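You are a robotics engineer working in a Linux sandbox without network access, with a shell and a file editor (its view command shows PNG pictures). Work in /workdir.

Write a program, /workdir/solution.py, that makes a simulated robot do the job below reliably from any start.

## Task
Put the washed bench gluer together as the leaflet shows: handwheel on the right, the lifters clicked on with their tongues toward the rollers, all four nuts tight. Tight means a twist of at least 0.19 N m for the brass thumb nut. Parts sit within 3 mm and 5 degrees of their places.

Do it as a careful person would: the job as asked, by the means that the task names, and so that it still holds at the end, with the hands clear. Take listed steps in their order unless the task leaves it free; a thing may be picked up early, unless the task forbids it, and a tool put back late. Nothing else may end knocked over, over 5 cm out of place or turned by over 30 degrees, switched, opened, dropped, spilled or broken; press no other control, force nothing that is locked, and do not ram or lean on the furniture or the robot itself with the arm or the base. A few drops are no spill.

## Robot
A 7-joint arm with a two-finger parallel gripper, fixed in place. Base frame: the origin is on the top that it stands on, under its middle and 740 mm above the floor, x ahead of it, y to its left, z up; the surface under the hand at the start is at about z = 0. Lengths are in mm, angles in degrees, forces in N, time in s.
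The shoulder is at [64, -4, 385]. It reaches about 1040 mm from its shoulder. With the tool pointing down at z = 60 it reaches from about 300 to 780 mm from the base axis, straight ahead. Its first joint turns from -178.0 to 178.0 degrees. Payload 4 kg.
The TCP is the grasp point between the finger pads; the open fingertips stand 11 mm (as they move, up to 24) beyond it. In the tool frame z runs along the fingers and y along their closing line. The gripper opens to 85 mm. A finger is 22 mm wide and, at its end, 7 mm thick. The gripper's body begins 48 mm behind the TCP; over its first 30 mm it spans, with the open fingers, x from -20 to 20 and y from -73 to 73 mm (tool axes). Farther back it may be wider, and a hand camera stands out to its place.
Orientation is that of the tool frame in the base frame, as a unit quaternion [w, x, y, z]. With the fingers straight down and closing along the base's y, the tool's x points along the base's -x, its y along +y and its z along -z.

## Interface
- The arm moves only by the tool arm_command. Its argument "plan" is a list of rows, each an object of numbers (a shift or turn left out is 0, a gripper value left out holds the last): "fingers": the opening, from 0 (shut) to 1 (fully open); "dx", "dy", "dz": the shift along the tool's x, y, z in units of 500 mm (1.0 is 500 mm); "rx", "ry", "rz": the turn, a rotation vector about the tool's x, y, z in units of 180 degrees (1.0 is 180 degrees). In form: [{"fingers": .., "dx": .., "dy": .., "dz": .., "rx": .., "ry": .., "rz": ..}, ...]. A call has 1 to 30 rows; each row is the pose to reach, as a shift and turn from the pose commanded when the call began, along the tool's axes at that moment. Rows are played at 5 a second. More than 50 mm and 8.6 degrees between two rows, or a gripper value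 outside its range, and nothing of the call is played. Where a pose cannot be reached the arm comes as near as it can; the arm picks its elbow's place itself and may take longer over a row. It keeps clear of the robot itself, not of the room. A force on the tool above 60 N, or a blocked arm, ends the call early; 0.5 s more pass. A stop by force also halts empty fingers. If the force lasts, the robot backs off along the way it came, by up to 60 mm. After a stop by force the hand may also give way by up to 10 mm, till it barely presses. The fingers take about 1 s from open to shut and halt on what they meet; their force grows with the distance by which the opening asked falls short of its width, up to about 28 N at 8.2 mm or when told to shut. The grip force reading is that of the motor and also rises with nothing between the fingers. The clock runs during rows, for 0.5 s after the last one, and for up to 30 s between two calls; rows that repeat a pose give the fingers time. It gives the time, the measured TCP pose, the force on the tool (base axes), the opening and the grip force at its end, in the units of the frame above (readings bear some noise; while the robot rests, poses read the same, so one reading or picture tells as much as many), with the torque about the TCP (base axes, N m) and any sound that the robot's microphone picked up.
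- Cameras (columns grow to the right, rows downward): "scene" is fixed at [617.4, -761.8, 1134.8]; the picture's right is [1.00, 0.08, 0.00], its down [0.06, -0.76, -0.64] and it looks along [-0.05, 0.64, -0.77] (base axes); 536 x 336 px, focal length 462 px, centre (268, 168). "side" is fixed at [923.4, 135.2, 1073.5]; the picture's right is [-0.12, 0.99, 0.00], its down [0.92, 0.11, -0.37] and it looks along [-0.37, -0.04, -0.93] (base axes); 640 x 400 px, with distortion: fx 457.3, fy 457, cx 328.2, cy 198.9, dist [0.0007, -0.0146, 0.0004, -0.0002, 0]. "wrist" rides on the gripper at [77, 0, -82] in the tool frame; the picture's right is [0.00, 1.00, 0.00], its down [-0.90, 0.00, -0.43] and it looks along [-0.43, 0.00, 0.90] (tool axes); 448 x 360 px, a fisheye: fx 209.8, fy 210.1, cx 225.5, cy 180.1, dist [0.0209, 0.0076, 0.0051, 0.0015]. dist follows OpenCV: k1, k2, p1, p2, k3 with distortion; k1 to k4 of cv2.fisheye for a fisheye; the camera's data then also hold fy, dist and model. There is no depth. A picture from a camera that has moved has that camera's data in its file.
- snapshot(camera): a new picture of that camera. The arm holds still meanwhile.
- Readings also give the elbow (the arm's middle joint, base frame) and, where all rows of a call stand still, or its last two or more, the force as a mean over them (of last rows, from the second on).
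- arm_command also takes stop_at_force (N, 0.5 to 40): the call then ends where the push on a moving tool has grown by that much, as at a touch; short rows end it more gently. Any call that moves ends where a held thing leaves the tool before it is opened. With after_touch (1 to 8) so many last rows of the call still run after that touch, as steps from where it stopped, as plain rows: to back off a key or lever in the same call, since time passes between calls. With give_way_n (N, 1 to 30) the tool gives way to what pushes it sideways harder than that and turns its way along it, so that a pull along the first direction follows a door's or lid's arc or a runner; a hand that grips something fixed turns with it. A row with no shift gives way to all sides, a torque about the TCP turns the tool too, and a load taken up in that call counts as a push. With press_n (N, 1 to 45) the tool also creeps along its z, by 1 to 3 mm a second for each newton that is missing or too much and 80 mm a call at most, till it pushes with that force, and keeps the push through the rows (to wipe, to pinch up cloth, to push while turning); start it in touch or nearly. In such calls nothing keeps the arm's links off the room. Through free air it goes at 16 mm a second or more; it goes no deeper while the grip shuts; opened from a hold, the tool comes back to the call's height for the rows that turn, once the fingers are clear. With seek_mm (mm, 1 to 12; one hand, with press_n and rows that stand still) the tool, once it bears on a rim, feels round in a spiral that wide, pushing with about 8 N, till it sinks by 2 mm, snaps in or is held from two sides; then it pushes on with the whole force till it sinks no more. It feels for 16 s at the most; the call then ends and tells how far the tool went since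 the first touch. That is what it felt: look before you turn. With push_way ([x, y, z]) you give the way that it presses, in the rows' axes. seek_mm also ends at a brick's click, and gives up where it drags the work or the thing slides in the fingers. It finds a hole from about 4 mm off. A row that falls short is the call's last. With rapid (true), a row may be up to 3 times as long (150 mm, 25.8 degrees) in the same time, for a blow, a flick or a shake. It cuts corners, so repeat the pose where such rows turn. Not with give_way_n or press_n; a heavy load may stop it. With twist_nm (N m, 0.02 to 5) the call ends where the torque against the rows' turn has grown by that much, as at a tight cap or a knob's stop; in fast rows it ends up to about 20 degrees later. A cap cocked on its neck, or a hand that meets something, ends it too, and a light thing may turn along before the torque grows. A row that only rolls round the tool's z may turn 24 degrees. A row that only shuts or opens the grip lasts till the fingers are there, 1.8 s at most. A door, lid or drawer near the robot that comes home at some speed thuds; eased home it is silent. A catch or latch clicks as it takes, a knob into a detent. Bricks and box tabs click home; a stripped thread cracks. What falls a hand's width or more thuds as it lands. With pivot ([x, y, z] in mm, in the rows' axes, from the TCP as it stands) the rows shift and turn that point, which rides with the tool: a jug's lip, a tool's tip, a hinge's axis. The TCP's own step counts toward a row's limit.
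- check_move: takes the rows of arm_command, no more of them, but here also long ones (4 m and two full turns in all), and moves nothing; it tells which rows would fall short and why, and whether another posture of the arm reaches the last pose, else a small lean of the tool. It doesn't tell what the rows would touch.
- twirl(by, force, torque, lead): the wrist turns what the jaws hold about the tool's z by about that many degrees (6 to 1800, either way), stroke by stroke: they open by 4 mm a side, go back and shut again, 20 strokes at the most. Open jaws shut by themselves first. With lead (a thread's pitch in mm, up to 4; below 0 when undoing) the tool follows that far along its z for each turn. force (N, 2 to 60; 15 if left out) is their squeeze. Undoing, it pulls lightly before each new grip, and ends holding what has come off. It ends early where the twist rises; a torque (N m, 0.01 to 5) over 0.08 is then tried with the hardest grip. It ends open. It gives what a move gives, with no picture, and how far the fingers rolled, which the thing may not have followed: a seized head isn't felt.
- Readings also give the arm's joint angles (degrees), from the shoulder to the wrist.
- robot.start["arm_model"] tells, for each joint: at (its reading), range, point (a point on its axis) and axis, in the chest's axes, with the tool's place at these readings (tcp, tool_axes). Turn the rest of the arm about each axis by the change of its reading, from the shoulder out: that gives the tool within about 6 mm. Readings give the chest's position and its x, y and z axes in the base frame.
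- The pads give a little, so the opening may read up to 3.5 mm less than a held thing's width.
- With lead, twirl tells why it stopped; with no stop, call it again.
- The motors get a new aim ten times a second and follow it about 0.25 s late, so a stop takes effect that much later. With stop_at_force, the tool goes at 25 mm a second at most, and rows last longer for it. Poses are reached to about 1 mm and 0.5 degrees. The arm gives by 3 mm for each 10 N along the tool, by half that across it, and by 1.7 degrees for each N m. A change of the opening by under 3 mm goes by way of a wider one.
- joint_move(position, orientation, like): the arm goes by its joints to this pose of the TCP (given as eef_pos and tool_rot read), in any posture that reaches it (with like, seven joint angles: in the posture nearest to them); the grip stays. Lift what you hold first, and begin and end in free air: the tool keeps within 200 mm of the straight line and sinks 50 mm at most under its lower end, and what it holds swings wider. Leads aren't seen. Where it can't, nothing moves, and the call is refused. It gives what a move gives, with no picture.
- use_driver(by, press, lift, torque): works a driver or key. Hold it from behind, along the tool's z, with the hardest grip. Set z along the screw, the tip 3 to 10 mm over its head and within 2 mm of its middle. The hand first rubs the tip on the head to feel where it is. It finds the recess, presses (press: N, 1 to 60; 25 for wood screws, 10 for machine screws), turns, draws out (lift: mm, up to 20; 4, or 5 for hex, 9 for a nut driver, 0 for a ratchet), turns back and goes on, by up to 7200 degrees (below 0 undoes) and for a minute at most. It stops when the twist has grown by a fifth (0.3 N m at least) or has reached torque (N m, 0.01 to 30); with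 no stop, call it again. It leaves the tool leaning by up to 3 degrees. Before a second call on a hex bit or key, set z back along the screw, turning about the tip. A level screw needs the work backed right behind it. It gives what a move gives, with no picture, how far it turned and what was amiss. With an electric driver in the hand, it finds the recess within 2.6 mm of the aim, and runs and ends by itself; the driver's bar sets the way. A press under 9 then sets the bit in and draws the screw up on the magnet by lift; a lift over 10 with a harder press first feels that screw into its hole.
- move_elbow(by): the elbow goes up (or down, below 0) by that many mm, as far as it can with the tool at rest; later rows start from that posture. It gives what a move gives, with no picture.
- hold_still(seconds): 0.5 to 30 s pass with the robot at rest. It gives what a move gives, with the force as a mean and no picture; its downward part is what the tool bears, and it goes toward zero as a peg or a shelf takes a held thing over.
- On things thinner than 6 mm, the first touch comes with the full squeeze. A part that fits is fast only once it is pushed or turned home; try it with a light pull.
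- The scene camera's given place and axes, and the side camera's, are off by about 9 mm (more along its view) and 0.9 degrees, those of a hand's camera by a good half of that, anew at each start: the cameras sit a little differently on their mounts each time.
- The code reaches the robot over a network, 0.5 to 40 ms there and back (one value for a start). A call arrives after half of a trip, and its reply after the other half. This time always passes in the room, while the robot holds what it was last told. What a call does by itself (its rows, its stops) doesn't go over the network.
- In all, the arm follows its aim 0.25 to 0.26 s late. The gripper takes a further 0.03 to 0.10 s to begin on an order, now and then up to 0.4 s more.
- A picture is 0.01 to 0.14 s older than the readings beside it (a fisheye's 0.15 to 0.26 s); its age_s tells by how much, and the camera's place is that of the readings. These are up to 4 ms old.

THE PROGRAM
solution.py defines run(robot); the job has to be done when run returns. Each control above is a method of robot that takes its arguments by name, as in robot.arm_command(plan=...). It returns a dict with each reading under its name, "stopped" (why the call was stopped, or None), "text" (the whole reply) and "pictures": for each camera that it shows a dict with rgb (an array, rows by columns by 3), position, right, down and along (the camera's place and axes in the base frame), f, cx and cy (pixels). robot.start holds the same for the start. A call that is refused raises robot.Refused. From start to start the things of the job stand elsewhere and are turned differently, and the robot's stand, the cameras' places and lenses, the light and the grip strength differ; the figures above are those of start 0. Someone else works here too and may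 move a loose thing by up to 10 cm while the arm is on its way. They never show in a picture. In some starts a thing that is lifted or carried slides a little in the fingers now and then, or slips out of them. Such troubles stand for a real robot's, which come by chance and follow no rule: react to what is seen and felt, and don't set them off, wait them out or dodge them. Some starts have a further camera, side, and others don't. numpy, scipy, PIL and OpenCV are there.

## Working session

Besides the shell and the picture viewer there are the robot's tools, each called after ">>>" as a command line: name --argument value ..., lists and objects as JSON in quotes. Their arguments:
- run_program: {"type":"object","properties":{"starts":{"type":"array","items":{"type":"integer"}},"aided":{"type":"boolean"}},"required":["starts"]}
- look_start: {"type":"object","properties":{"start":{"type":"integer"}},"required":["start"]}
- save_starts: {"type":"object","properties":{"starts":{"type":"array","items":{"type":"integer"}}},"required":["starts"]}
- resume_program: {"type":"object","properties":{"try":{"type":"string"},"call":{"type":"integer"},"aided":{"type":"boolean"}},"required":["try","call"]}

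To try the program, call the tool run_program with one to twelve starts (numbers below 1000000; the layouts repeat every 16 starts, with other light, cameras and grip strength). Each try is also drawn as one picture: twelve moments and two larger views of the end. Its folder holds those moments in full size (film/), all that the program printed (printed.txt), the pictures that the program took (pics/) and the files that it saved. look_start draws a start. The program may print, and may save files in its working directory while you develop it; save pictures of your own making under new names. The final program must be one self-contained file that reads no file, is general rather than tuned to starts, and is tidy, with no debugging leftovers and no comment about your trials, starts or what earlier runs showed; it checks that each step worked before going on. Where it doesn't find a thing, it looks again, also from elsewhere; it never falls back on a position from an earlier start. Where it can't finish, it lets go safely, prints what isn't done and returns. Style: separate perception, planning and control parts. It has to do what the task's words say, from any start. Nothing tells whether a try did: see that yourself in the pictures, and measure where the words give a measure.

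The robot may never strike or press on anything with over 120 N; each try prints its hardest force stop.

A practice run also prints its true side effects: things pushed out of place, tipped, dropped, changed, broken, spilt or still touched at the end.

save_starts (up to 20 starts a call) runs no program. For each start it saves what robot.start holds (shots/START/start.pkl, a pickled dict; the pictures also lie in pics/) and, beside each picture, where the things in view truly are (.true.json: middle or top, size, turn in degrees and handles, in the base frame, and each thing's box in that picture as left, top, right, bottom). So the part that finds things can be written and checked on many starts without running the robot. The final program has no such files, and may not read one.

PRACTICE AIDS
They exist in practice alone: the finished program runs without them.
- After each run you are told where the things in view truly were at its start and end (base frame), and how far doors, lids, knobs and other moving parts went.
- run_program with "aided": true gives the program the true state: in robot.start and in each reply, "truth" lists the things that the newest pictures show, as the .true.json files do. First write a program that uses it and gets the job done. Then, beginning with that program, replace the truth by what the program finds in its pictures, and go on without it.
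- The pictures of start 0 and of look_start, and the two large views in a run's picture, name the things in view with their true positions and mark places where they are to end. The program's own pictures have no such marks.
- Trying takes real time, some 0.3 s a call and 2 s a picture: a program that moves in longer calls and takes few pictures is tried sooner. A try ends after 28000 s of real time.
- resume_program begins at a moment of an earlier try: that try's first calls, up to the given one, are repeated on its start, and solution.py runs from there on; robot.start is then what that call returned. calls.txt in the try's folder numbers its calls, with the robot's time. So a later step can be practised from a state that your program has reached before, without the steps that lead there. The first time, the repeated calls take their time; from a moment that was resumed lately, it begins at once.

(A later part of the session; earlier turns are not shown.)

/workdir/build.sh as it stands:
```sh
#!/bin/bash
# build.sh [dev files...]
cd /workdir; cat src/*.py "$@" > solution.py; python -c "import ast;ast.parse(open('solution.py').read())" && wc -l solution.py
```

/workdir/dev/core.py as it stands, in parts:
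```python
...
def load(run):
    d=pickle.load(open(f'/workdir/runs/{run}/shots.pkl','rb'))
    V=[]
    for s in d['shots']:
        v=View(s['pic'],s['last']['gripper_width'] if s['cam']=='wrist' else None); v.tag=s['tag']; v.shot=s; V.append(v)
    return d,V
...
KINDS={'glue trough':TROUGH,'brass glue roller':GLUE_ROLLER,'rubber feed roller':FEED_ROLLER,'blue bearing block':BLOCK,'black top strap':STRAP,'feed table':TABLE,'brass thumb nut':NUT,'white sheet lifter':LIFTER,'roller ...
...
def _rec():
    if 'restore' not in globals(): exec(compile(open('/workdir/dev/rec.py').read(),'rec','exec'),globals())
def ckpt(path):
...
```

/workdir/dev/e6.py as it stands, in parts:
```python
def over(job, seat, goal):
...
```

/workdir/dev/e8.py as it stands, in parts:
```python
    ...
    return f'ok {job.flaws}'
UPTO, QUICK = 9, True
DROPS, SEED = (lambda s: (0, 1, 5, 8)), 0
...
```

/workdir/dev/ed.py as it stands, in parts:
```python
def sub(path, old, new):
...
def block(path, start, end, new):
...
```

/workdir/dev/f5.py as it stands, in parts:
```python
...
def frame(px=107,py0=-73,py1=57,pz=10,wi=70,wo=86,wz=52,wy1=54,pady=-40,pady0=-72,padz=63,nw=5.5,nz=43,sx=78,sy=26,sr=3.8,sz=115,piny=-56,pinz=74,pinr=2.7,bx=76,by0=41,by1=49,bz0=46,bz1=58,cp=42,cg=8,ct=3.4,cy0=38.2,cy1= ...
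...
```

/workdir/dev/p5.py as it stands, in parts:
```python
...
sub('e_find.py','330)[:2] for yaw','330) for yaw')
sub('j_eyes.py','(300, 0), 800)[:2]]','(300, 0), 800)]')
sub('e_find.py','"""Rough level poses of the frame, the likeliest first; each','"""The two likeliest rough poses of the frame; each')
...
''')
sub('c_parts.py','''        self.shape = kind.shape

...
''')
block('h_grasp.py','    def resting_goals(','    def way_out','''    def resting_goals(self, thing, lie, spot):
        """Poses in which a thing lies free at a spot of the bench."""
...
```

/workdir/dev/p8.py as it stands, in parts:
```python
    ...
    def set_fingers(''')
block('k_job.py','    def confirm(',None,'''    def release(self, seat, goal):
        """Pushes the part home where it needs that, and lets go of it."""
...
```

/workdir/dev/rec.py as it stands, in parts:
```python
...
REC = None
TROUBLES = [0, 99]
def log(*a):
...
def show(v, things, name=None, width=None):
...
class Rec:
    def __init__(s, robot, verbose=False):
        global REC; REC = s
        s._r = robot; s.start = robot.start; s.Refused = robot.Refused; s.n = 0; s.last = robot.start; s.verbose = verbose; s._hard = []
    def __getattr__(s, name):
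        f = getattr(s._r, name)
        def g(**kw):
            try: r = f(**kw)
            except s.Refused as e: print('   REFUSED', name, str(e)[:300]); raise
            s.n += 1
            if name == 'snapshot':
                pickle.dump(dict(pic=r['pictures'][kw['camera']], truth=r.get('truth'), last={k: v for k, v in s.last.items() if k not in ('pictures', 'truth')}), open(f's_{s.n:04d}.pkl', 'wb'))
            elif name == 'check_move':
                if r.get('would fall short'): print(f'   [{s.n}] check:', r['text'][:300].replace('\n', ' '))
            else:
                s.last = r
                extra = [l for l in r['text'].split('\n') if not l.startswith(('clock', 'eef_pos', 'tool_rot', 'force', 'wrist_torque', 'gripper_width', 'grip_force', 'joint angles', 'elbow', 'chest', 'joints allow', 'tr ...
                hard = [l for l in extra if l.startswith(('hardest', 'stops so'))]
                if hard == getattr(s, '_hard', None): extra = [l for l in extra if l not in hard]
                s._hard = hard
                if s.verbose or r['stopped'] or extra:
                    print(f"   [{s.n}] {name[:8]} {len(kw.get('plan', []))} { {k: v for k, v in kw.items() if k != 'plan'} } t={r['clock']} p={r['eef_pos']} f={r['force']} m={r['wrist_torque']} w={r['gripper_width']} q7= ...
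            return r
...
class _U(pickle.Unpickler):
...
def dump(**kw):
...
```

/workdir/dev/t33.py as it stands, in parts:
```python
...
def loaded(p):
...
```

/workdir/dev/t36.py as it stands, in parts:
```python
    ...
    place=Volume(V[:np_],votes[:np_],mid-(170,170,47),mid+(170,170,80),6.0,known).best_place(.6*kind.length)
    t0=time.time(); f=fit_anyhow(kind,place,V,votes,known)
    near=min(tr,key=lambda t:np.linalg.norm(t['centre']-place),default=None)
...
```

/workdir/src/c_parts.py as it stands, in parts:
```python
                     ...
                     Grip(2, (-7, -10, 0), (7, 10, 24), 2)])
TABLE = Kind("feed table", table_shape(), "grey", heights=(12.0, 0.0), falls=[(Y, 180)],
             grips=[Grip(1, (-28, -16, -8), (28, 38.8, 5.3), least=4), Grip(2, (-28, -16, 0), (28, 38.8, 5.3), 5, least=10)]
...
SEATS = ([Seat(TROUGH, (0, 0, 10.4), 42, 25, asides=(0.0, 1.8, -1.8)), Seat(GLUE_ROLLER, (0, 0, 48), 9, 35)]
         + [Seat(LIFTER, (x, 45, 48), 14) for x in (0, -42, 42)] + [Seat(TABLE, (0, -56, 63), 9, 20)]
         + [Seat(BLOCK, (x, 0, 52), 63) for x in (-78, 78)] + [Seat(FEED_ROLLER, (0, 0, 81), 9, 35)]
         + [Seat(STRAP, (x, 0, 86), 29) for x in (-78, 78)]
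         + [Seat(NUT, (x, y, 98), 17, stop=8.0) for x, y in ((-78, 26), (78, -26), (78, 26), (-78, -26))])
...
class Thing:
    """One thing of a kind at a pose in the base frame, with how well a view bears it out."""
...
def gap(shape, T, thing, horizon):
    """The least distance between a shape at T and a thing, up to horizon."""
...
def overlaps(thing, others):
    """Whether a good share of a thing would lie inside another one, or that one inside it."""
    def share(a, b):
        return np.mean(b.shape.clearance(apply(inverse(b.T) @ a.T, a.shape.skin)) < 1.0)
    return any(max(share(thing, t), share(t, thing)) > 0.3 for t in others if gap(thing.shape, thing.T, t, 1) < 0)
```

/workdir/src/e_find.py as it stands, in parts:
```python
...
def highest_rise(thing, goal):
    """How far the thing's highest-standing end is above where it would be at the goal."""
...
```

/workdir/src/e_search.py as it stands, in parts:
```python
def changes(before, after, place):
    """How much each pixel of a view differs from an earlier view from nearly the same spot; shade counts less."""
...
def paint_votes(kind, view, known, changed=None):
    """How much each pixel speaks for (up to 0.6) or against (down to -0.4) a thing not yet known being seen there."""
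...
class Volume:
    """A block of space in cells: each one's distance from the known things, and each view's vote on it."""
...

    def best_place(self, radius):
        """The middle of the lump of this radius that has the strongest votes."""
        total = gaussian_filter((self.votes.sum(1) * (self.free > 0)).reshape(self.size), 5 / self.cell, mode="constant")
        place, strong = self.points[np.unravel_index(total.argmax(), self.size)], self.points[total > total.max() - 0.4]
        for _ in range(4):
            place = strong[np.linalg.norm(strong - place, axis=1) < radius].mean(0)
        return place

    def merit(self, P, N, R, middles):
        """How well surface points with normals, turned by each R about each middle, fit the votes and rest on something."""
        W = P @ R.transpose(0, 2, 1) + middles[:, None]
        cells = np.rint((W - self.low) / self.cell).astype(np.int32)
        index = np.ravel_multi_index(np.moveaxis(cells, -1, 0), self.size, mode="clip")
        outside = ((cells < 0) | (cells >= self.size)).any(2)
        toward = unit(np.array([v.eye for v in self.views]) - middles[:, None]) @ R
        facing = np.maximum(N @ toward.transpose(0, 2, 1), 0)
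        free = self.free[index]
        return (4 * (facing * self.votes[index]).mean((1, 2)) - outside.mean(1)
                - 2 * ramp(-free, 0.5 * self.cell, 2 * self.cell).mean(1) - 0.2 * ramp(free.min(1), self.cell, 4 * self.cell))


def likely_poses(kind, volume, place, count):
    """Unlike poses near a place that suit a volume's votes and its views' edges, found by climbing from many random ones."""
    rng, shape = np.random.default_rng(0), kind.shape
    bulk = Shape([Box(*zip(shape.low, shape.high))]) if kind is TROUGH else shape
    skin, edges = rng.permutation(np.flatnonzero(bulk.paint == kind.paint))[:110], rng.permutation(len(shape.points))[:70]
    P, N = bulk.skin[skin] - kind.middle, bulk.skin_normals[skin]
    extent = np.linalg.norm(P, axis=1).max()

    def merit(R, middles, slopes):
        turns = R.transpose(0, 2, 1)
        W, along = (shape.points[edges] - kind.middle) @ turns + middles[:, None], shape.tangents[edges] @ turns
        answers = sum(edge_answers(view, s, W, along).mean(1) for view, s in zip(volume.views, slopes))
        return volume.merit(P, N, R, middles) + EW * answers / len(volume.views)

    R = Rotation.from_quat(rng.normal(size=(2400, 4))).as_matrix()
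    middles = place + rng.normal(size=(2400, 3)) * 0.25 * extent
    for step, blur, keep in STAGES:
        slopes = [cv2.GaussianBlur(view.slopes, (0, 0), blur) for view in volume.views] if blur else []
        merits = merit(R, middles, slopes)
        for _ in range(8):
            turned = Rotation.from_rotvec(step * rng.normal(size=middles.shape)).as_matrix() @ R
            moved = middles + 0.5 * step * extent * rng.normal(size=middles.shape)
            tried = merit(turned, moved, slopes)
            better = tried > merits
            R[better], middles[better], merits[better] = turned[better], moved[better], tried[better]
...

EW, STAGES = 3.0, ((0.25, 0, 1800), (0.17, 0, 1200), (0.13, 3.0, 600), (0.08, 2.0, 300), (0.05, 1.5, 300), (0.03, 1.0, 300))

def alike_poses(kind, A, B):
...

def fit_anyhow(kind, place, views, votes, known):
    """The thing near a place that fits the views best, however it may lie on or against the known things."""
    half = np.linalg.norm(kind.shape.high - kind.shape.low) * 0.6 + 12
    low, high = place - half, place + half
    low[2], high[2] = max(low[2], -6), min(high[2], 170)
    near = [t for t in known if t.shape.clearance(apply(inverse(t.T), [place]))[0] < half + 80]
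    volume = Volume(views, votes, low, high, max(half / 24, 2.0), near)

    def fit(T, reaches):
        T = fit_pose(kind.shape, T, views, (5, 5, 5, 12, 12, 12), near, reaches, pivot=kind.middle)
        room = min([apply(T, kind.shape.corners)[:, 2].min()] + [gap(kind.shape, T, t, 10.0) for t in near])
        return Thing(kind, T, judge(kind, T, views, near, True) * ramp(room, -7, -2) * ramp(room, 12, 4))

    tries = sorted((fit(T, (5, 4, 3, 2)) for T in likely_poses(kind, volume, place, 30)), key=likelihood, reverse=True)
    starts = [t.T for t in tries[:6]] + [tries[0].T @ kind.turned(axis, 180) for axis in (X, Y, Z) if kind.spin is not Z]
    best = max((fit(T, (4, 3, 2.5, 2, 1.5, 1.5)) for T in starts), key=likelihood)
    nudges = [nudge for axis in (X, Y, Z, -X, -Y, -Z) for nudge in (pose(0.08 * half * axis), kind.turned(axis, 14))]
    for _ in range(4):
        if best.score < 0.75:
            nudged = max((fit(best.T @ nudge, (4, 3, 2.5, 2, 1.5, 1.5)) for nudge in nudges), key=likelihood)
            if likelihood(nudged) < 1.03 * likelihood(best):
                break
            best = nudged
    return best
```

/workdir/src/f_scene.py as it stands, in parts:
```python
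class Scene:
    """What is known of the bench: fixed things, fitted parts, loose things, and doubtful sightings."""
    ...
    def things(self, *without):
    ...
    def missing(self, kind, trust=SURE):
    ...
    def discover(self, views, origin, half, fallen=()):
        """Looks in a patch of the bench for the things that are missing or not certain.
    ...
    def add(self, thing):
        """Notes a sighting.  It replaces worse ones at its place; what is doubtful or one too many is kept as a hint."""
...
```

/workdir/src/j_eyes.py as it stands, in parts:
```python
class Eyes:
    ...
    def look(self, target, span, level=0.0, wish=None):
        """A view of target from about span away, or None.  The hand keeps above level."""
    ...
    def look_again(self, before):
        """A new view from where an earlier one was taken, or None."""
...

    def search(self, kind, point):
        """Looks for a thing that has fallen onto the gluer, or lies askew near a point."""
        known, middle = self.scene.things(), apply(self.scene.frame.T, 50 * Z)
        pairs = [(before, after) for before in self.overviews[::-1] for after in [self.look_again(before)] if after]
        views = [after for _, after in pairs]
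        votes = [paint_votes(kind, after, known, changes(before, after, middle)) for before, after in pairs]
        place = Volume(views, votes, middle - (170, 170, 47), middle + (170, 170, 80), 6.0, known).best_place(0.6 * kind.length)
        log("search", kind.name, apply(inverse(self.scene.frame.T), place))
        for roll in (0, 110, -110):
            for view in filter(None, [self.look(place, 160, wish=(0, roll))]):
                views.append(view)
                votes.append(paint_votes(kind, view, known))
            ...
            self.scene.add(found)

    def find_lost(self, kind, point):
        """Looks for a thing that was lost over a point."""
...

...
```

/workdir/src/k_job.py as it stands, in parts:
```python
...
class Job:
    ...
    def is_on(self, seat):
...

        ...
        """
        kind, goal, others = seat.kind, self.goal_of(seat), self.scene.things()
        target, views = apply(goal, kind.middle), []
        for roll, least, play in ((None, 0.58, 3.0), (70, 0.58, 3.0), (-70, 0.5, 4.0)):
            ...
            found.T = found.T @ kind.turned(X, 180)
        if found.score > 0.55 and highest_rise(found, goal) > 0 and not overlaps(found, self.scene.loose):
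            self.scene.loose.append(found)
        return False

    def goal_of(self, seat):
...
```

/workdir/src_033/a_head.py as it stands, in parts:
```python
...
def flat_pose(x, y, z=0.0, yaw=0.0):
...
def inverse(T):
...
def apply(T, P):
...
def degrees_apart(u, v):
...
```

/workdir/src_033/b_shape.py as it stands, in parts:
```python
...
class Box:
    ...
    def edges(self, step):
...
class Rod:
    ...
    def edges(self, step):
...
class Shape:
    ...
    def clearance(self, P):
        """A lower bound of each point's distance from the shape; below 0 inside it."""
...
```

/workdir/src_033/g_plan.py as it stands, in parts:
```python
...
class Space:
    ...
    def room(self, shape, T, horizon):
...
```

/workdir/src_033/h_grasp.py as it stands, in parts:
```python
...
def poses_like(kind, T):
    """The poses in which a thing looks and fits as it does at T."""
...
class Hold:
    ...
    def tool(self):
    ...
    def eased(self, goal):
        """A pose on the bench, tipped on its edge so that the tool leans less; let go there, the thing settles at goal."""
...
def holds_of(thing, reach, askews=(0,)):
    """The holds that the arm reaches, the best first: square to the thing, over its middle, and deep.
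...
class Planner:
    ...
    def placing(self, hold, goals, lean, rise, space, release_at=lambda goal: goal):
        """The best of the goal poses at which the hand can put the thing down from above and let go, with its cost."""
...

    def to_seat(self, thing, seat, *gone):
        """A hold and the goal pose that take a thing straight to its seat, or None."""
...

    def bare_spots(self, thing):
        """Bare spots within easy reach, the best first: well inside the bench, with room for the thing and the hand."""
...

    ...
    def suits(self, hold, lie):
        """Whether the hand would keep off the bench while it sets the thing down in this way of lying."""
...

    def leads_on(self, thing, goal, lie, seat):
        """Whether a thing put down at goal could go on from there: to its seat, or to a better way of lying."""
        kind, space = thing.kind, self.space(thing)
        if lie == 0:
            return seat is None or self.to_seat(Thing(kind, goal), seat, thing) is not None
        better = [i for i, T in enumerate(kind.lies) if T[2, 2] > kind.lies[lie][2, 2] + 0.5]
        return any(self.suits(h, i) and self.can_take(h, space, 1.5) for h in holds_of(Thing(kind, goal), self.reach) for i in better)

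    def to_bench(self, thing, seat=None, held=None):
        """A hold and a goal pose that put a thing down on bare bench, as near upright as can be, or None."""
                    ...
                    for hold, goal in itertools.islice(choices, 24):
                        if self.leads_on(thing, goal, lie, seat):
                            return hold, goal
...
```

```bash
cd /workdir/dev; cat > t37.py <<'E'
from core import *
import core
core._rec()
NAMES={v:k for k,v in KINDS.items()}
for p in sorted(sum([glob.glob('/workdir/runs/'+a) for a in sys.argv[1:]],[])):
    d=core._U(open(p,'rb')).load(); kind,known,V=d['kind'],d['known'],d['views']; n=int(p[-8:-4])
    for t in known: t.shape=t.kind.shape
    known=[t for t in known if not (t.kind is kind and kind.count==1)]
    mid=apply(d['frame'].T,50*Z); np_=len(d['pairs'])
    votes=[paint_votes(kind,a,known,changes(b,a,mid)) for b,a in d['pairs']]
    tr=[t for f in sorted(glob.glob(p[:-10]+'s_*.pkl')) if n-30<int(f[-8:-4])<=n for t in (pickle.load(open(f,'rb'))['truth'] or []) if t['name']==NAMES[kind]]
    vol=Volume(V[:np_],votes[:np_],mid-(170,170,47),mid+(170,170,80),6.0,known)
    place=vol.best_place(.6*kind.length)
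    total = gaussian_filter((vol.votes.sum(1) * (vol.free > 0)).reshape(vol.size), 5 / vol.cell, mode="constant")
    near=min(tr,key=lambda t:np.linalg.norm(t['centre']-place),default=None)
    print(p[14:],kind.name,np_,'max',round(float(total.max()),2),'place',apply(inverse(d['frame'].T),place).round(),'off',near and round(np.linalg.norm(near['centre']-place)),flush=True)
E
python t37.py '0*/d_*'
```

```text
032_start16/d_0160.pkl glue trough 2 max 1.2 place [ 21. -90.  40.] off 18
032_start17/d_0231.pkl sheet lifter 2 max 1.0 place [115. 150.  14.] off 12
032_start18/d_0354.pkl feed table 2 max 1.12 place [ 14. -37.  64.] off 15
032_start20/d_0670.pkl thumb nut 2 max 0.39 place [-19.  25.  65.] off 17
032_start20/d_0803.pkl thumb nut 2 max 0.26 place [-11. 212.  69.] off 182
032_start20/d_1054.pkl thumb nut 2 max 0.62 place [ 18. -25.  77.] off 4
032_start21/d_0195.pkl glue trough 2 max 1.2 place [-30. 117.  33.] off 22
034_start34/d_0139.pkl glue trough 2 max 1.2 place [20.  7. 47.] off None
035_start0/d_0124.pkl glue trough 2 max 0.44 place [-20. 196. 106.] off 459
035_start0/d_0220.pkl glue roller 2 max 1.18 place [-1.  5. 48.] off 8
035_start0/d_0419.pkl feed table 2 max 1.16 place [ -0. -50.  69.] off 11
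035_start0/d_0659.pkl feed roller 2 max 1.15 place [-8.  1. 86.] off 3
035_start10/d_0136.pkl glue trough 2 max 1.19 place [-6.  5. 48.] off 6
035_start11/d_0266.pkl glue roller 2 max 1.2 place [-35.   1.  56.] off 8
035_start11/d_0506.pkl feed table 2 max 1.2 place [ 19. -79.  35.] off 13
035_start11/d_0710.pkl feed roller 2 max 1.14 place [ 0.  1. 86.] off 3
035_start12/d_0152.pkl glue trough 2 max 1.19 place [  4. -17.  39.] off 11
035_start12/d_0261.pkl glue roller 2 max 1.2 place [-26.   1.  55.] off 5
035_start12/d_0660.pkl feed roller 2 max 1.16 place [-43.   7.  90.] off 14
035_start15/d_0160.pkl glue trough 2 max 0.25 place [-59.  67.  98.] off 376
035_start15/d_0253.pkl glue roller 2 max 1.18 place [-2.  0. 45.] off 8
035_start15/d_0446.pkl feed table 2 max 1.06 place [  7. -39.  48.] off 16
035_start3/d_0135.pkl glue trough 2 max 1.19 place [30. 15. 45.] off 29
035_start3/d_0463.pkl feed table 2 max 1.2 place [  34. -162.   26.] off 24
035_start3/d_0680.pkl feed roller 2 max 1.14 place [ -6. -12.  90.] off 4
```

```bash
cd /workdir/dev; cat > p1.py <<'E'
from ed import *
sub('c_parts.py','''    """Whether a good share of a thing would lie inside another one, or that one inside it."""
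    def share(a, b):
        return np.mean(b.shape.clearance(apply(inverse(b.T) @ a.T, a.shape.skin)) < 1.0)
    return any(max(share(thing, t), share(t, thing)) > 0.3 for t in others if gap(thing.shape, thing.T, t, 1) < 0)''',
'''    """Whether a good share of a thing would lie inside another one, or that one inside it."""
    def share(a, b):
        return np.mean(b.shape.clearance(apply(inverse(b.T) @ a.T, a.shape.skin)) < 1.0)

    def clash(other):
        if other.kind is thing.kind and thing.kind.count == 1:
            return np.linalg.norm(other.middle - thing.middle) < 0.5 * thing.kind.length
        return gap(thing.shape, thing.T, other, 1) < 0 and max(share(thing, other), share(other, thing)) > 0.3

    return any(map(clash, others))''')
sub('k_job.py','''        kind, goal, others = seat.kind, self.goal_of(seat), self.scene.things()
''','''        kind, goal = seat.kind, self.goal_of(seat)
        others = self.scene.things(*[t for t in self.scene.loose if t.kind is kind and overlaps(t, [Thing(kind, goal)])])
''')
sub('k_job.py','''        if found.score > 0.55 and highest_rise(found, goal) > 0 and not overlaps(found, self.scene.loose):
            self.scene.loose.append(found)
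''','''        if found.score > Scene.SURE and highest_rise(found, goal) > 0:
            self.scene.add(found)
''')
block('h_grasp.py','    def to_seat(','    def bare_spots','''    def to_seat(self, thing, seat, space=None, placings=None):
        """A hold and the goal pose that take a thing straight to its seat, or None.

        placings: what is known of the seat's end of the way, by the thing's pose in the hand.
        """
        space, placings = space or self.space(thing), {} if placings is None else placings
        holds, goals = holds_of(thing, self.reach), poses_like(seat.kind, self.scene.frame.T @ seat.place)
        for margin in (3.0, 1.2):
            best, least = None, np.inf
            for hold in itertools.takewhile(lambda h: h.cost < least - 0.3, holds):
                key = (hold.in_hand.round(1) + 0.0).tobytes()
                if key not in placings:
                    placings[key] = self.placing(hold, goals, seat.lean, seat.entry + 30, space)
                cost, goal = placings[key]
                if hold.cost + cost < least and self.can_take(hold, space, margin):
                    best, least = (hold, goal), hold.cost + cost
            if best:
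                return best
        return None

''')
block('h_grasp.py','    def leads_on(','    def to_bench','''    def can_turn_up(self, thing, lie, space):
        """Whether a thing that lies in this way could be taken and put down nearer to upright."""
        lies = thing.kind.lies
        better = [i for i, T in enumerate(lies) if T[2, 2] > lies[lie][2, 2] + 0.5]
        return any(self.suits(h, i) and self.can_take(h, space, 1.5) for h in holds_of(thing, self.reach) for i in better)

''')
sub('h_grasp.py','''        kind, space = thing.kind, self.space(thing)
        can_take = functools.cache(lambda hold, margin: hold is held or self.can_take(hold, space, margin))

''','''        kind, space, placings = thing.kind, self.space(thing), {}
        can_take = functools.cache(lambda hold, margin: hold is held or self.can_take(hold, space, margin))

        def leads_on(goal, lie):
            if lie:
                return self.can_turn_up(Thing(kind, goal), lie, space)
            return seat is None or self.to_seat(Thing(kind, goal), seat, space, placings) is not None

''')
sub('h_grasp.py','if self.leads_on(thing, goal, lie, seat):','if leads_on(goal, lie):')

block('e_search.py','    def best_place(','    def merit(','''    def best_place(self, kind):
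        """The middle of the lump of this kind's size that has the strongest votes, or None if they are too weak."""
        votes = gaussian_filter((self.votes.mean(1) * (self.free > 0)).reshape(self.size), 5 / self.cell, mode="constant")
        if votes.max() < 0.15 + 0.0015 * kind.length:
            return None
        place, strong = self.points[np.unravel_index(votes.argmax(), self.size)], self.points[votes > votes.max() - 0.2]
        for _ in range(4):
            place = strong[np.linalg.norm(strong - place, axis=1) < 0.6 * kind.length].mean(0)
        return place

''')
sub('e_search.py','''def likely_poses(kind, volume, place, count):
    """Unlike poses near a place that suit a volume's votes and its views' edges, found by climbing from many random ones."""
    rng, shape = np.random.default_rng(0), kind.shape
''','''def likeliest_place(kind, views, votes, around, known):
    """Where near a point of the bench the votes put a thing, or None."""
    if not views:
        return None
    return Volume(views, votes, (*around[:2] - 170, 3), (*around[:2] + 170, 130), 6.0, known).best_place(kind)


def alike_poses(kind, A, B):
    """Whether two poses put a thing in nearly the same room."""
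    marks = kind.shape.corners if kind.spin is None else np.outer((-12, 12), kind.spin) + kind.middle
    misses = (np.linalg.norm(apply(A @ twin, marks) - apply(B, marks), axis=1).max() for twin in kind.twins)
    return min(misses) < 4 + 0.04 * kind.length


def likely_poses(kind, volume, place, count):
    """Unlike poses near a place that suit a volume's votes and its views' edges.

    They are found by climbing from many random ones in ever finer stages, each given as the step's size, the
    blur of the edges (0: edges don't count yet) and how many poses go on.  The hollow trough counts as a full box.
    """
    stages = ((0.25, 0, 1800), (0.17, 0, 1200), (0.13, 3.0, 600), (0.08, 2.0, 300), (0.05, 1.5, 300), (0.03, 1.0, 300))
    rng, shape = np.random.default_rng(0), kind.shape
''')
sub('e_search.py','+ EW * answers','+ 3 * answers')
sub('e_search.py','in STAGES:','in stages:')
block('e_search.py','\nEW, STAGES','def fit_anyhow','\n\n')
block('j_eyes.py','    def search(','    def find_lost','''    def changes_on_gluer(self, kind, known):
        """New views of the gluer, and their votes on where a thing has come to lie since it was last looked over."""
        middle, views, votes = apply(self.scene.frame.T, 50 * Z), [], []
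        for before in self.overviews[::-1]:
            if after := self.look_again(before):
                views.append(after)
                votes.append(paint_votes(kind, after, known, changes(before, after, middle)))
        return views, votes

    def search(self, kind, point):
        """Looks from several sides for a thing that has fallen onto the gluer, or else lies askew near a point."""
        known, gluer = self.scene.things(), self.scene.frame.T[:3, 3]
        views, votes = self.changes_on_gluer(kind, known) if np.linalg.norm((point - gluer)[:2]) < 280 else ([], [])
        place = likeliest_place(kind, views, votes, gluer, known)
        log("search", kind.name, point, place)
        pairs = list(zip(self.overviews[::-1], views))  # dev
        target = np.r_[point[:2], 20] if place is None else place
        closer = list(filter(None, [self.look(target, 200 if place is None else 160, wish=(0, roll)) for roll in (0, 110, -110)]))
        if place is None:
            views, votes = [], []
            pairs = []  # dev
        views, votes = views + closer, votes + [paint_votes(kind, view, known) for view in closer]
        dump(kind=kind, pairs=pairs, views=views, known=known, place=target, frame=self.scene.frame)
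        self.scene.discover(views, flat_pose(*target[:2]), (170, 170), [kind])
        if self.scene.missing(kind, Scene.CERTAIN) > 0:
            place = likeliest_place(kind, views, votes, point, known) if place is None else place
            if place is not None:
                found = fit_anyhow(kind, place, views, votes, known)
                log("found", found.score, found.middle, found.T[2, :3])
                for view in closer: show(view, [found], f"f{views.index(view)}")  # dev
                self.scene.add(found)

''')
E
python p1.py; sed -n '/^def likeliest_place/,/^def fit_anyhow/p' ../src/e_search.py | tail -12; grep -n "to_seat(" *.py ../src/*.py | cut -c1-150
python - <<'E'
s=open('/workdir/dev/rec.py').read()
s=s.replace("""        def g(**kw):
            try: r = f(**kw)""","""        def g(**kw):
            if time.time() - s.t0 > WALL[0]: raise RuntimeError('wall clock')
            try: r = f(**kw)""")
s=s.replace("s._hard = []\n    def __getattr__","s._hard = []; s.t0 = time.time()\n    def __getattr__")
s=s.replace("TROUBLES = [0, 99]","TROUBLES, WALL = [0, 99], [3300]")
open('/workdir/dev/rec.py','w').write(s)
E
grep -n "WALL\|t0" rec.py | cut -c1-150; cat t33.py
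```

```text
            better = tried > merits
            R[better], middles[better], merits[better] = turned[better], moved[better], tried[better]
        best = np.argsort(-merits)[:keep]
        R, middles = R[best], middles[best]
    poses = []
    for T in (pose(middle, turned) @ pose(-kind.middle) for middle, turned in zip(middles, R)):
        if len(poses) < count and not any(alike_poses(kind, T, other) for other in poses):
            poses.append(T)
    return poses


def fit_anyhow(kind, place, views, votes, known):
p1.py:25:block('h_grasp.py','    def to_seat(','    def bare_spots','''    def to_seat(self, thing, seat, space=None, placings=None):
p1.py:62:            return seat is None or self.to_seat(Thing(kind, goal), seat, space, placings) is not None
p5.py:151:                if seat is None or lie is not thing.kind.lies[0] or self.to_seat(Thing(thing.kind, goal), seat, thing):
p5.py:159:sub('h_grasp.py','''    def to_seat(self, thing, seat):
p5.py:161:        space, goals, holds = self.space(thing), self''','''    def to_seat(self, thing, seat, *gone):
p5.py:178:                hold, goal = self.hand.approach(thing, lambda t: self.planner.to_seat(t, seat))
t10.py:4:h,g=job.planner.to_seat(t,SEATS[5]); t0=time.time(); print(job.planner.way_out(h), time.time()-t0)
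t10.py:9:            p=pl.to_seat(th,[x for x in SEATS if x.kind is th.kind][0]) or pl.to_bench(th)
t23.py:15:                if pl.to_seat(t,seat): chain.append('SEAT'); break
t27.py:17:            p=pl.to_seat(th,seat)
t29.py:16:print(pl.in_the_way(t), pl.to_seat(t,SEATS[5]) is not None)
t29.py:22:h,g=pl.to_seat(t,SEATS[5]); print(h.backed(70), h.cost)
t30.py:21:                if pl.to_seat(t,seat): c='.123'[n]; break
t33.py:24:        c=pl.to_seat(t,seat); done=bool(c); c=c or pl.to_bench(t,seat)
t8.py:29:            p=pl.to_seat(th,seat)
../src/h_grasp.py:134:    def to_seat(self, thing, seat, space=None, placings=None):
../src/h_grasp.py:208:            return seat is None or self.to_seat(Thing(kind, goal), seat, space, placings) is not None
../src/k_job.py:191:                hold, goal = (None, None) if cover else self.hand.approach(thing, lambda t: self.planner.to_seat(t, seat))
7:TROUBLES, WALL = [0, 99], [3300]
25:        s._r = robot; s.start = robot.start; s.Refused = robot.Refused; s.n = 0; s.last = robot.start; s.verbose = verbose; s._hard = []; s.t0 = ti
29:            if time.time() - s.t0 > WALL[0]: raise RuntimeError('wall clock')
77:        out = sys.stdout; sys.stdout = open('log.txt', 'w', buffering=1); t0 = time.time(); r = Rec(robot); end = 'ok'
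80:        sys.stdout = out; print(end, 'real', round(time.time() - t0), 'calls', r.n)
from core import *
import core
core._rec()
def loaded(p):
    d=core._U(open(p,'rb')).load(); kind,known,V=d['kind'],d['known'],d['views']; n=int(p[-8:-4]); run=p.split('/')[-2]
    for t in known: t.shape=t.kind.shape
    cache=p[:-10]+f'f_{n:04d}.pkl'
    if not os.path.exists(cache):
        mid=apply(d['frame'].T,50*Z); np_=len(d['pairs'])
        votes=[paint_votes(kind,a,known,changes(b,a,mid)) for b,a in d['pairs']]+[paint_votes(kind,v,known) for v in V[np_:]]
        place=Volume(V[:np_],votes[:np_],mid-(170,170,47),mid+(170,170,80),6.0,known).best_place(.6*kind.length)
        f=fit_anyhow(kind,place,V,votes,known); pickle.dump((f.T,f.score),open(cache,'wb'))
    f=Thing(kind,*pickle.load(open(cache,'rb')))
    c=[x for x in sorted(glob.glob(p[:-10]+'c_*')) if int(x.split('c_')[-1][:4])<n and ('done' in x or 'survey' in x)][-1]
    job=ckpt(run+'/'+c.split('/')[-1])[0]; sc=job.scene; sc.dropped={kind}
    sc.loose=[t for t in known if t.kind in PARTS+(ROLLER_REST,TABLE_REST) and not any(t.kind is u.kind and distance(t.T,u.T)<1 for u in sc.fitted)]+[f]
    for t in sc.things(): t.missed_from=[]
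    return job,f,d
if __name__=='__main__':
  for p in sorted(sum([glob.glob('/workdir/runs/'+a+'/d_*.pkl') for a in sys.argv[1:]],[])):
    job,t,d=loaded(p); pl=job.planner; seat=SEATS[len(job.scene.fitted)]; chain=[]; t1=time.time(); up=t.T[2,:3]; loc=apply(inverse(job.scene.frame.T),t.middle)
    if t.score<.5: print(p[14:],t.kind.name,'low score',t.score); continue
    for k in range(5):
        c=pl.to_seat(t,seat); done=bool(c); c=c or pl.to_bench(t,seat)
        if not c: chain.append('NONE'); break
        h,g=c; chain.append(f'{h.grip.width:.0f}:{degrees_apart(h.tool[:3,2],-Z):.0f}>{degrees_apart((h.eased(g)@inverse(h.in_hand))[:3,2],-Z):.0f}{g[2,:3].round()+0}')
        if not k: chain.append(str(np.array(pl.way_out(h))[-1]))
        if done: chain.append('SEAT'); break
        t.T=g
    print(p[14:],t.kind.name,round(t.score,2),loc.round(),up,*chain,round(time.time()-t1),flush=True)
```

```bash
cd /workdir/dev; sed -i 's/Volume(V\[:np_\],votes\[:np_\],mid-(170,170,47),mid+(170,170,80),6.0,known).best_place(.6\*kind.length)/likeliest_place(kind,V[:np_ or 9],votes[:np_ or 9],mid if np_ else d["place"],known)/' t36.py t33.py
sed -i 's/^    t0=time.time(); f=fit_anyhow/    if place is None: print(p[14:],kind.name,"no place"); continue\n    t0=time.time(); f=fit_anyhow/' t36.py
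sed -i 's/^        f=fit_anyhow(kind,place,V,votes,known); pickle/        f=Thing(kind,np.eye(4),0) if place is None else fit_anyhow(kind,place,V,votes,known); pickle/' t33.py
rm -f ../runs/*/f_*.pkl
(timeout 560 python t33.py '032*' '034*' '035_start0' '035_start3' > /tmp/a.txt 2>&1 &) ; timeout 560 python t33.py '035_start1*' > /tmp/b.txt 2>&1; sleep 20; cat /tmp/a.txt /tmp/b.txt
```

```text
032_start16/d_0160.pkl glue trough 0.87 [ 23. -92.  23.] [-0.12 -0.02  0.99] 2:7>0[0. 0. 1.] [ 0.  0. 45.] SEAT 1
032_start17/d_0231.pkl sheet lifter 0.85 [124. 148.   8.] [ 1.   -0.   -0.02] 41:31>48[0. 0. 1.] [ 0.  0. 45.] 14:0>0[0. 0. 1.] SEAT 1
032_start18/d_0354.pkl feed table 0.85 [  0. -32.  61.] [ 0.07 -0.99 -0.16] 6:19>45[0. 0. 1.] [ 0.  0. 45.] 6:20>20[0. 0. 1.] SEAT 5
035_start10/d_0136.pkl glue trough 0.77 [-2.  1. 49.] [-0.29 -0.1   0.95] 2:9>10[0. 0. 1.] [ 0.  0. 45.] SEAT 3
035_start11/d_0266.pkl glue roller 0.81 [-45.   1.  64.] [-0.3   0.95 -0.04] 40:16>10[0. 0. 1.] [ 0.  0. 45.] SEAT 2
035_start11/d_0506.pkl feed table 0.78 [  8. -83.  39.] [ 0.34 -0.36  0.87] 6:30>0[0. 0. 1.] [10.39  6.   45.  ] SEAT 0
035_start11/d_0710.pkl feed roller 0.81 [-2.  0. 87.] [0.06 0.55 0.83] 24:4>0[0. 0. 1.] [ 0.  0. 45.] SEAT 0
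035_start12/d_0152.pkl glue trough 0.78 [ -2. -22.  31.] [ 0.01 -0.21  0.98] 2:16>10[0. 0. 1.] [ 0.  0. 45.] SEAT 3
035_start12/d_0261.pkl glue roller 0.77 [-33.   1.  62.] [-0.28  0.5   0.82] 40:22>0[0. 0. 1.] [ 0.  0. 45.] SEAT 1
035_start12/d_0660.pkl feed roller 0.76 [-55.   7.  95.] [0.26 0.43 0.87] 24:5>10[0. 0. 1.] [ 0.  0. 45.] SEAT 0
035_start15/d_0160.pkl glue trough low score 0
035_start15/d_0253.pkl glue roller 0.88 [-1. -0. 48.] [0.   0.28 0.96] NONE 22
035_start15/d_0446.pkl feed table 0.85 [  5. -40.  63.] [-0.   -0.87 -0.5 ] 6:0>35[ 0.  0. -1.] [ 0.  0. 45.] 55:20>20[ 0.  0. -1.] 55:20>20[ 0.  0. -1.] 55:20>20[ 0.  0. -1.] 55:20>20[ 0.  0. -1.] 16
```

```bash
cd /workdir/dev; pkill -f t33.py; cat /tmp/a.txt | tail -3; sed -i 's/heights=(12.0, 0.0), falls=\[(Y, 180)\],/heights=(12.0, 0.0), falls=[(Y, 180), (X, 90)],/' ../src/c_parts.py; cat > t38.py <<'E'
from t33 import *
job,t,d=loaded('/workdir/runs/035_start15/d_0446.pkl'); pl=job.planner; seat=SEATS[len(job.scene.fitted)]
print(inverse(job.scene.frame.T)@t.T)
for k in range(4):
    t0=time.time()
    c=pl.to_seat(t,seat); done=bool(c); c=c or pl.to_bench(t,seat)
    if not c: print('none'); break
    h,g=c; print(f'{h.grip.width:.0f}:{degrees_apart(h.tool[:3,2],-Z):.0f}>{degrees_apart((h.eased(g)@inverse(h.in_hand))[:3,2],-Z):.0f}{g[2,:3].round()+0}', done, time.time()-t0)
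    if done: break
    t.T=g
E
timeout 280 python t38.py; (timeout 250 python t33.py '032_start21' '034*' '035_start0' '035_start3')
```

```text
032_start16/d_0160.pkl glue trough 0.87 [ 23. -92.  23.] [-0.12 -0.02  0.99] 2:7>0[0. 0. 1.] [ 0.  0. 45.] SEAT 1
032_start17/d_0231.pkl sheet lifter 0.85 [124. 148.   8.] [ 1.   -0.   -0.02] 41:31>48[0. 0. 1.] [ 0.  0. 45.] 14:0>0[0. 0. 1.] SEAT 1
032_start18/d_0354.pkl feed table 0.85 [  0. -32.  61.] [ 0.07 -0.99 -0.16] 6:19>45[0. 0. 1.] [ 0.  0. 45.] 6:20>20[0. 0. 1.] SEAT 5
[[  1.    -0.    -0.     5.2 ]
 [  0.    -0.5    0.87 -42.4 ]
 [ -0.    -0.87  -0.5   78.06]
 [  0.     0.     0.     1.  ]]
6:0>35[ 0.  0. -1.] False 5.995717763900757
55:20>20[ 0.  0. -1.] False 5.3963541984558105
55:20>20[ 0.  0. -1.] False 5.3914711475372314
55:20>20[ 0.  0. -1.] False 5.30514121055603
032_start21/d_0195.pkl glue trough 0.82 [-41. 120.  14.] [ 0.   -0.01  1.  ] NONE 38
034_start34/d_0139.pkl glue trough 0.84 [ 4.  2. 52.] [-0.32 -0.22  0.92] 2:23>0[0. 0. 1.] [ 0.  0. 45.] SEAT 1
035_start0/d_0124.pkl glue trough low score 0
035_start0/d_0220.pkl glue roller 0.81 [-1.  4. 53.] [-0.05  0.96  0.29] 40:20>10[0. 0. 1.] [ 0.  0. 45.] SEAT 6
035_start0/d_0419.pkl feed table 0.8 [ -1. -39.  73.] [ 0.   -0.66  0.75] 6:21>20[0. 0. 1.] [ 0.  0. 45.] SEAT 3
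035_start0/d_0659.pkl feed roller 0.78 [-5.  0. 87.] [-0.07 -0.53  0.85] 24:4>0[0. 0. 1.] [ 0.  0. 45.] SEAT 0
035_start3/d_0135.pkl glue trough 0.77 [ 4.  3. 55.] [0.28 0.39 0.88] 2:35>10[0. 0. 1.] [ 0.  0. 45.] SEAT 2
035_start3/d_0463.pkl feed table 0.81 [  22. -176.   10.] [-0. -0.  1.] 6:0>0[0. 0. 1.] [ 0.  0. 45.] SEAT 0
035_start3/d_0680.pkl feed roller 0.74 [ -9. -13.  92.] [-0.01 -0.24  0.97] 24:1>0[0. 0. 1.] [-10.39   6.    45.  ] SEAT 0
```

```bash
cd /workdir; sed -i 's/heights=(12.0, 0.0), falls=\[(Y, 180), (X, 90)\],/heights=(12.0, 0.0), falls=[(Y, 180)],/' src/c_parts.py
cat > final.sh <<'E'
#!/bin/bash
# writes the stripped program to solution.py
cd /workdir; python - <<'P'
import glob, re, ast
out = []
for line in ''.join(open(f).read() for f in sorted(glob.glob('src/*.py'))).split('\n'):
    if re.match(r'\s*(log|show|checkpoint|dump)\(', line) or line.endswith('# dev'): continue
    out.append(line)
text = '\n'.join(out).rstrip() + '\n'
ast.parse(text)
assert not re.search(r'\b(show|checkpoint|dump)\(|[^.]\blog\(', text)
open('solution.py', 'w').write(text)
print(len(out), 'lines; longest', max(map(len, out)))
P
E
chmod +x final.sh; ./final.sh; python -m pyflakes solution.py 2>&1 | head
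python - <<'E'
s=open('/workdir/dev/e8.py').read()
s=s[:s.index('UPTO, QUICK =')]+'''UPTO, QUICK = 15, False
DROPS, SEED = (lambda s: ()), 0
TROUBLES[1] = 7
'''
open('/workdir/dev/e8.py','w').write(s)
E
./build.sh dev/rec.py dev/e8.py
```

```text
2343 lines; longest 139
python3.13: No module named pyflakes
2501 solution.py
```

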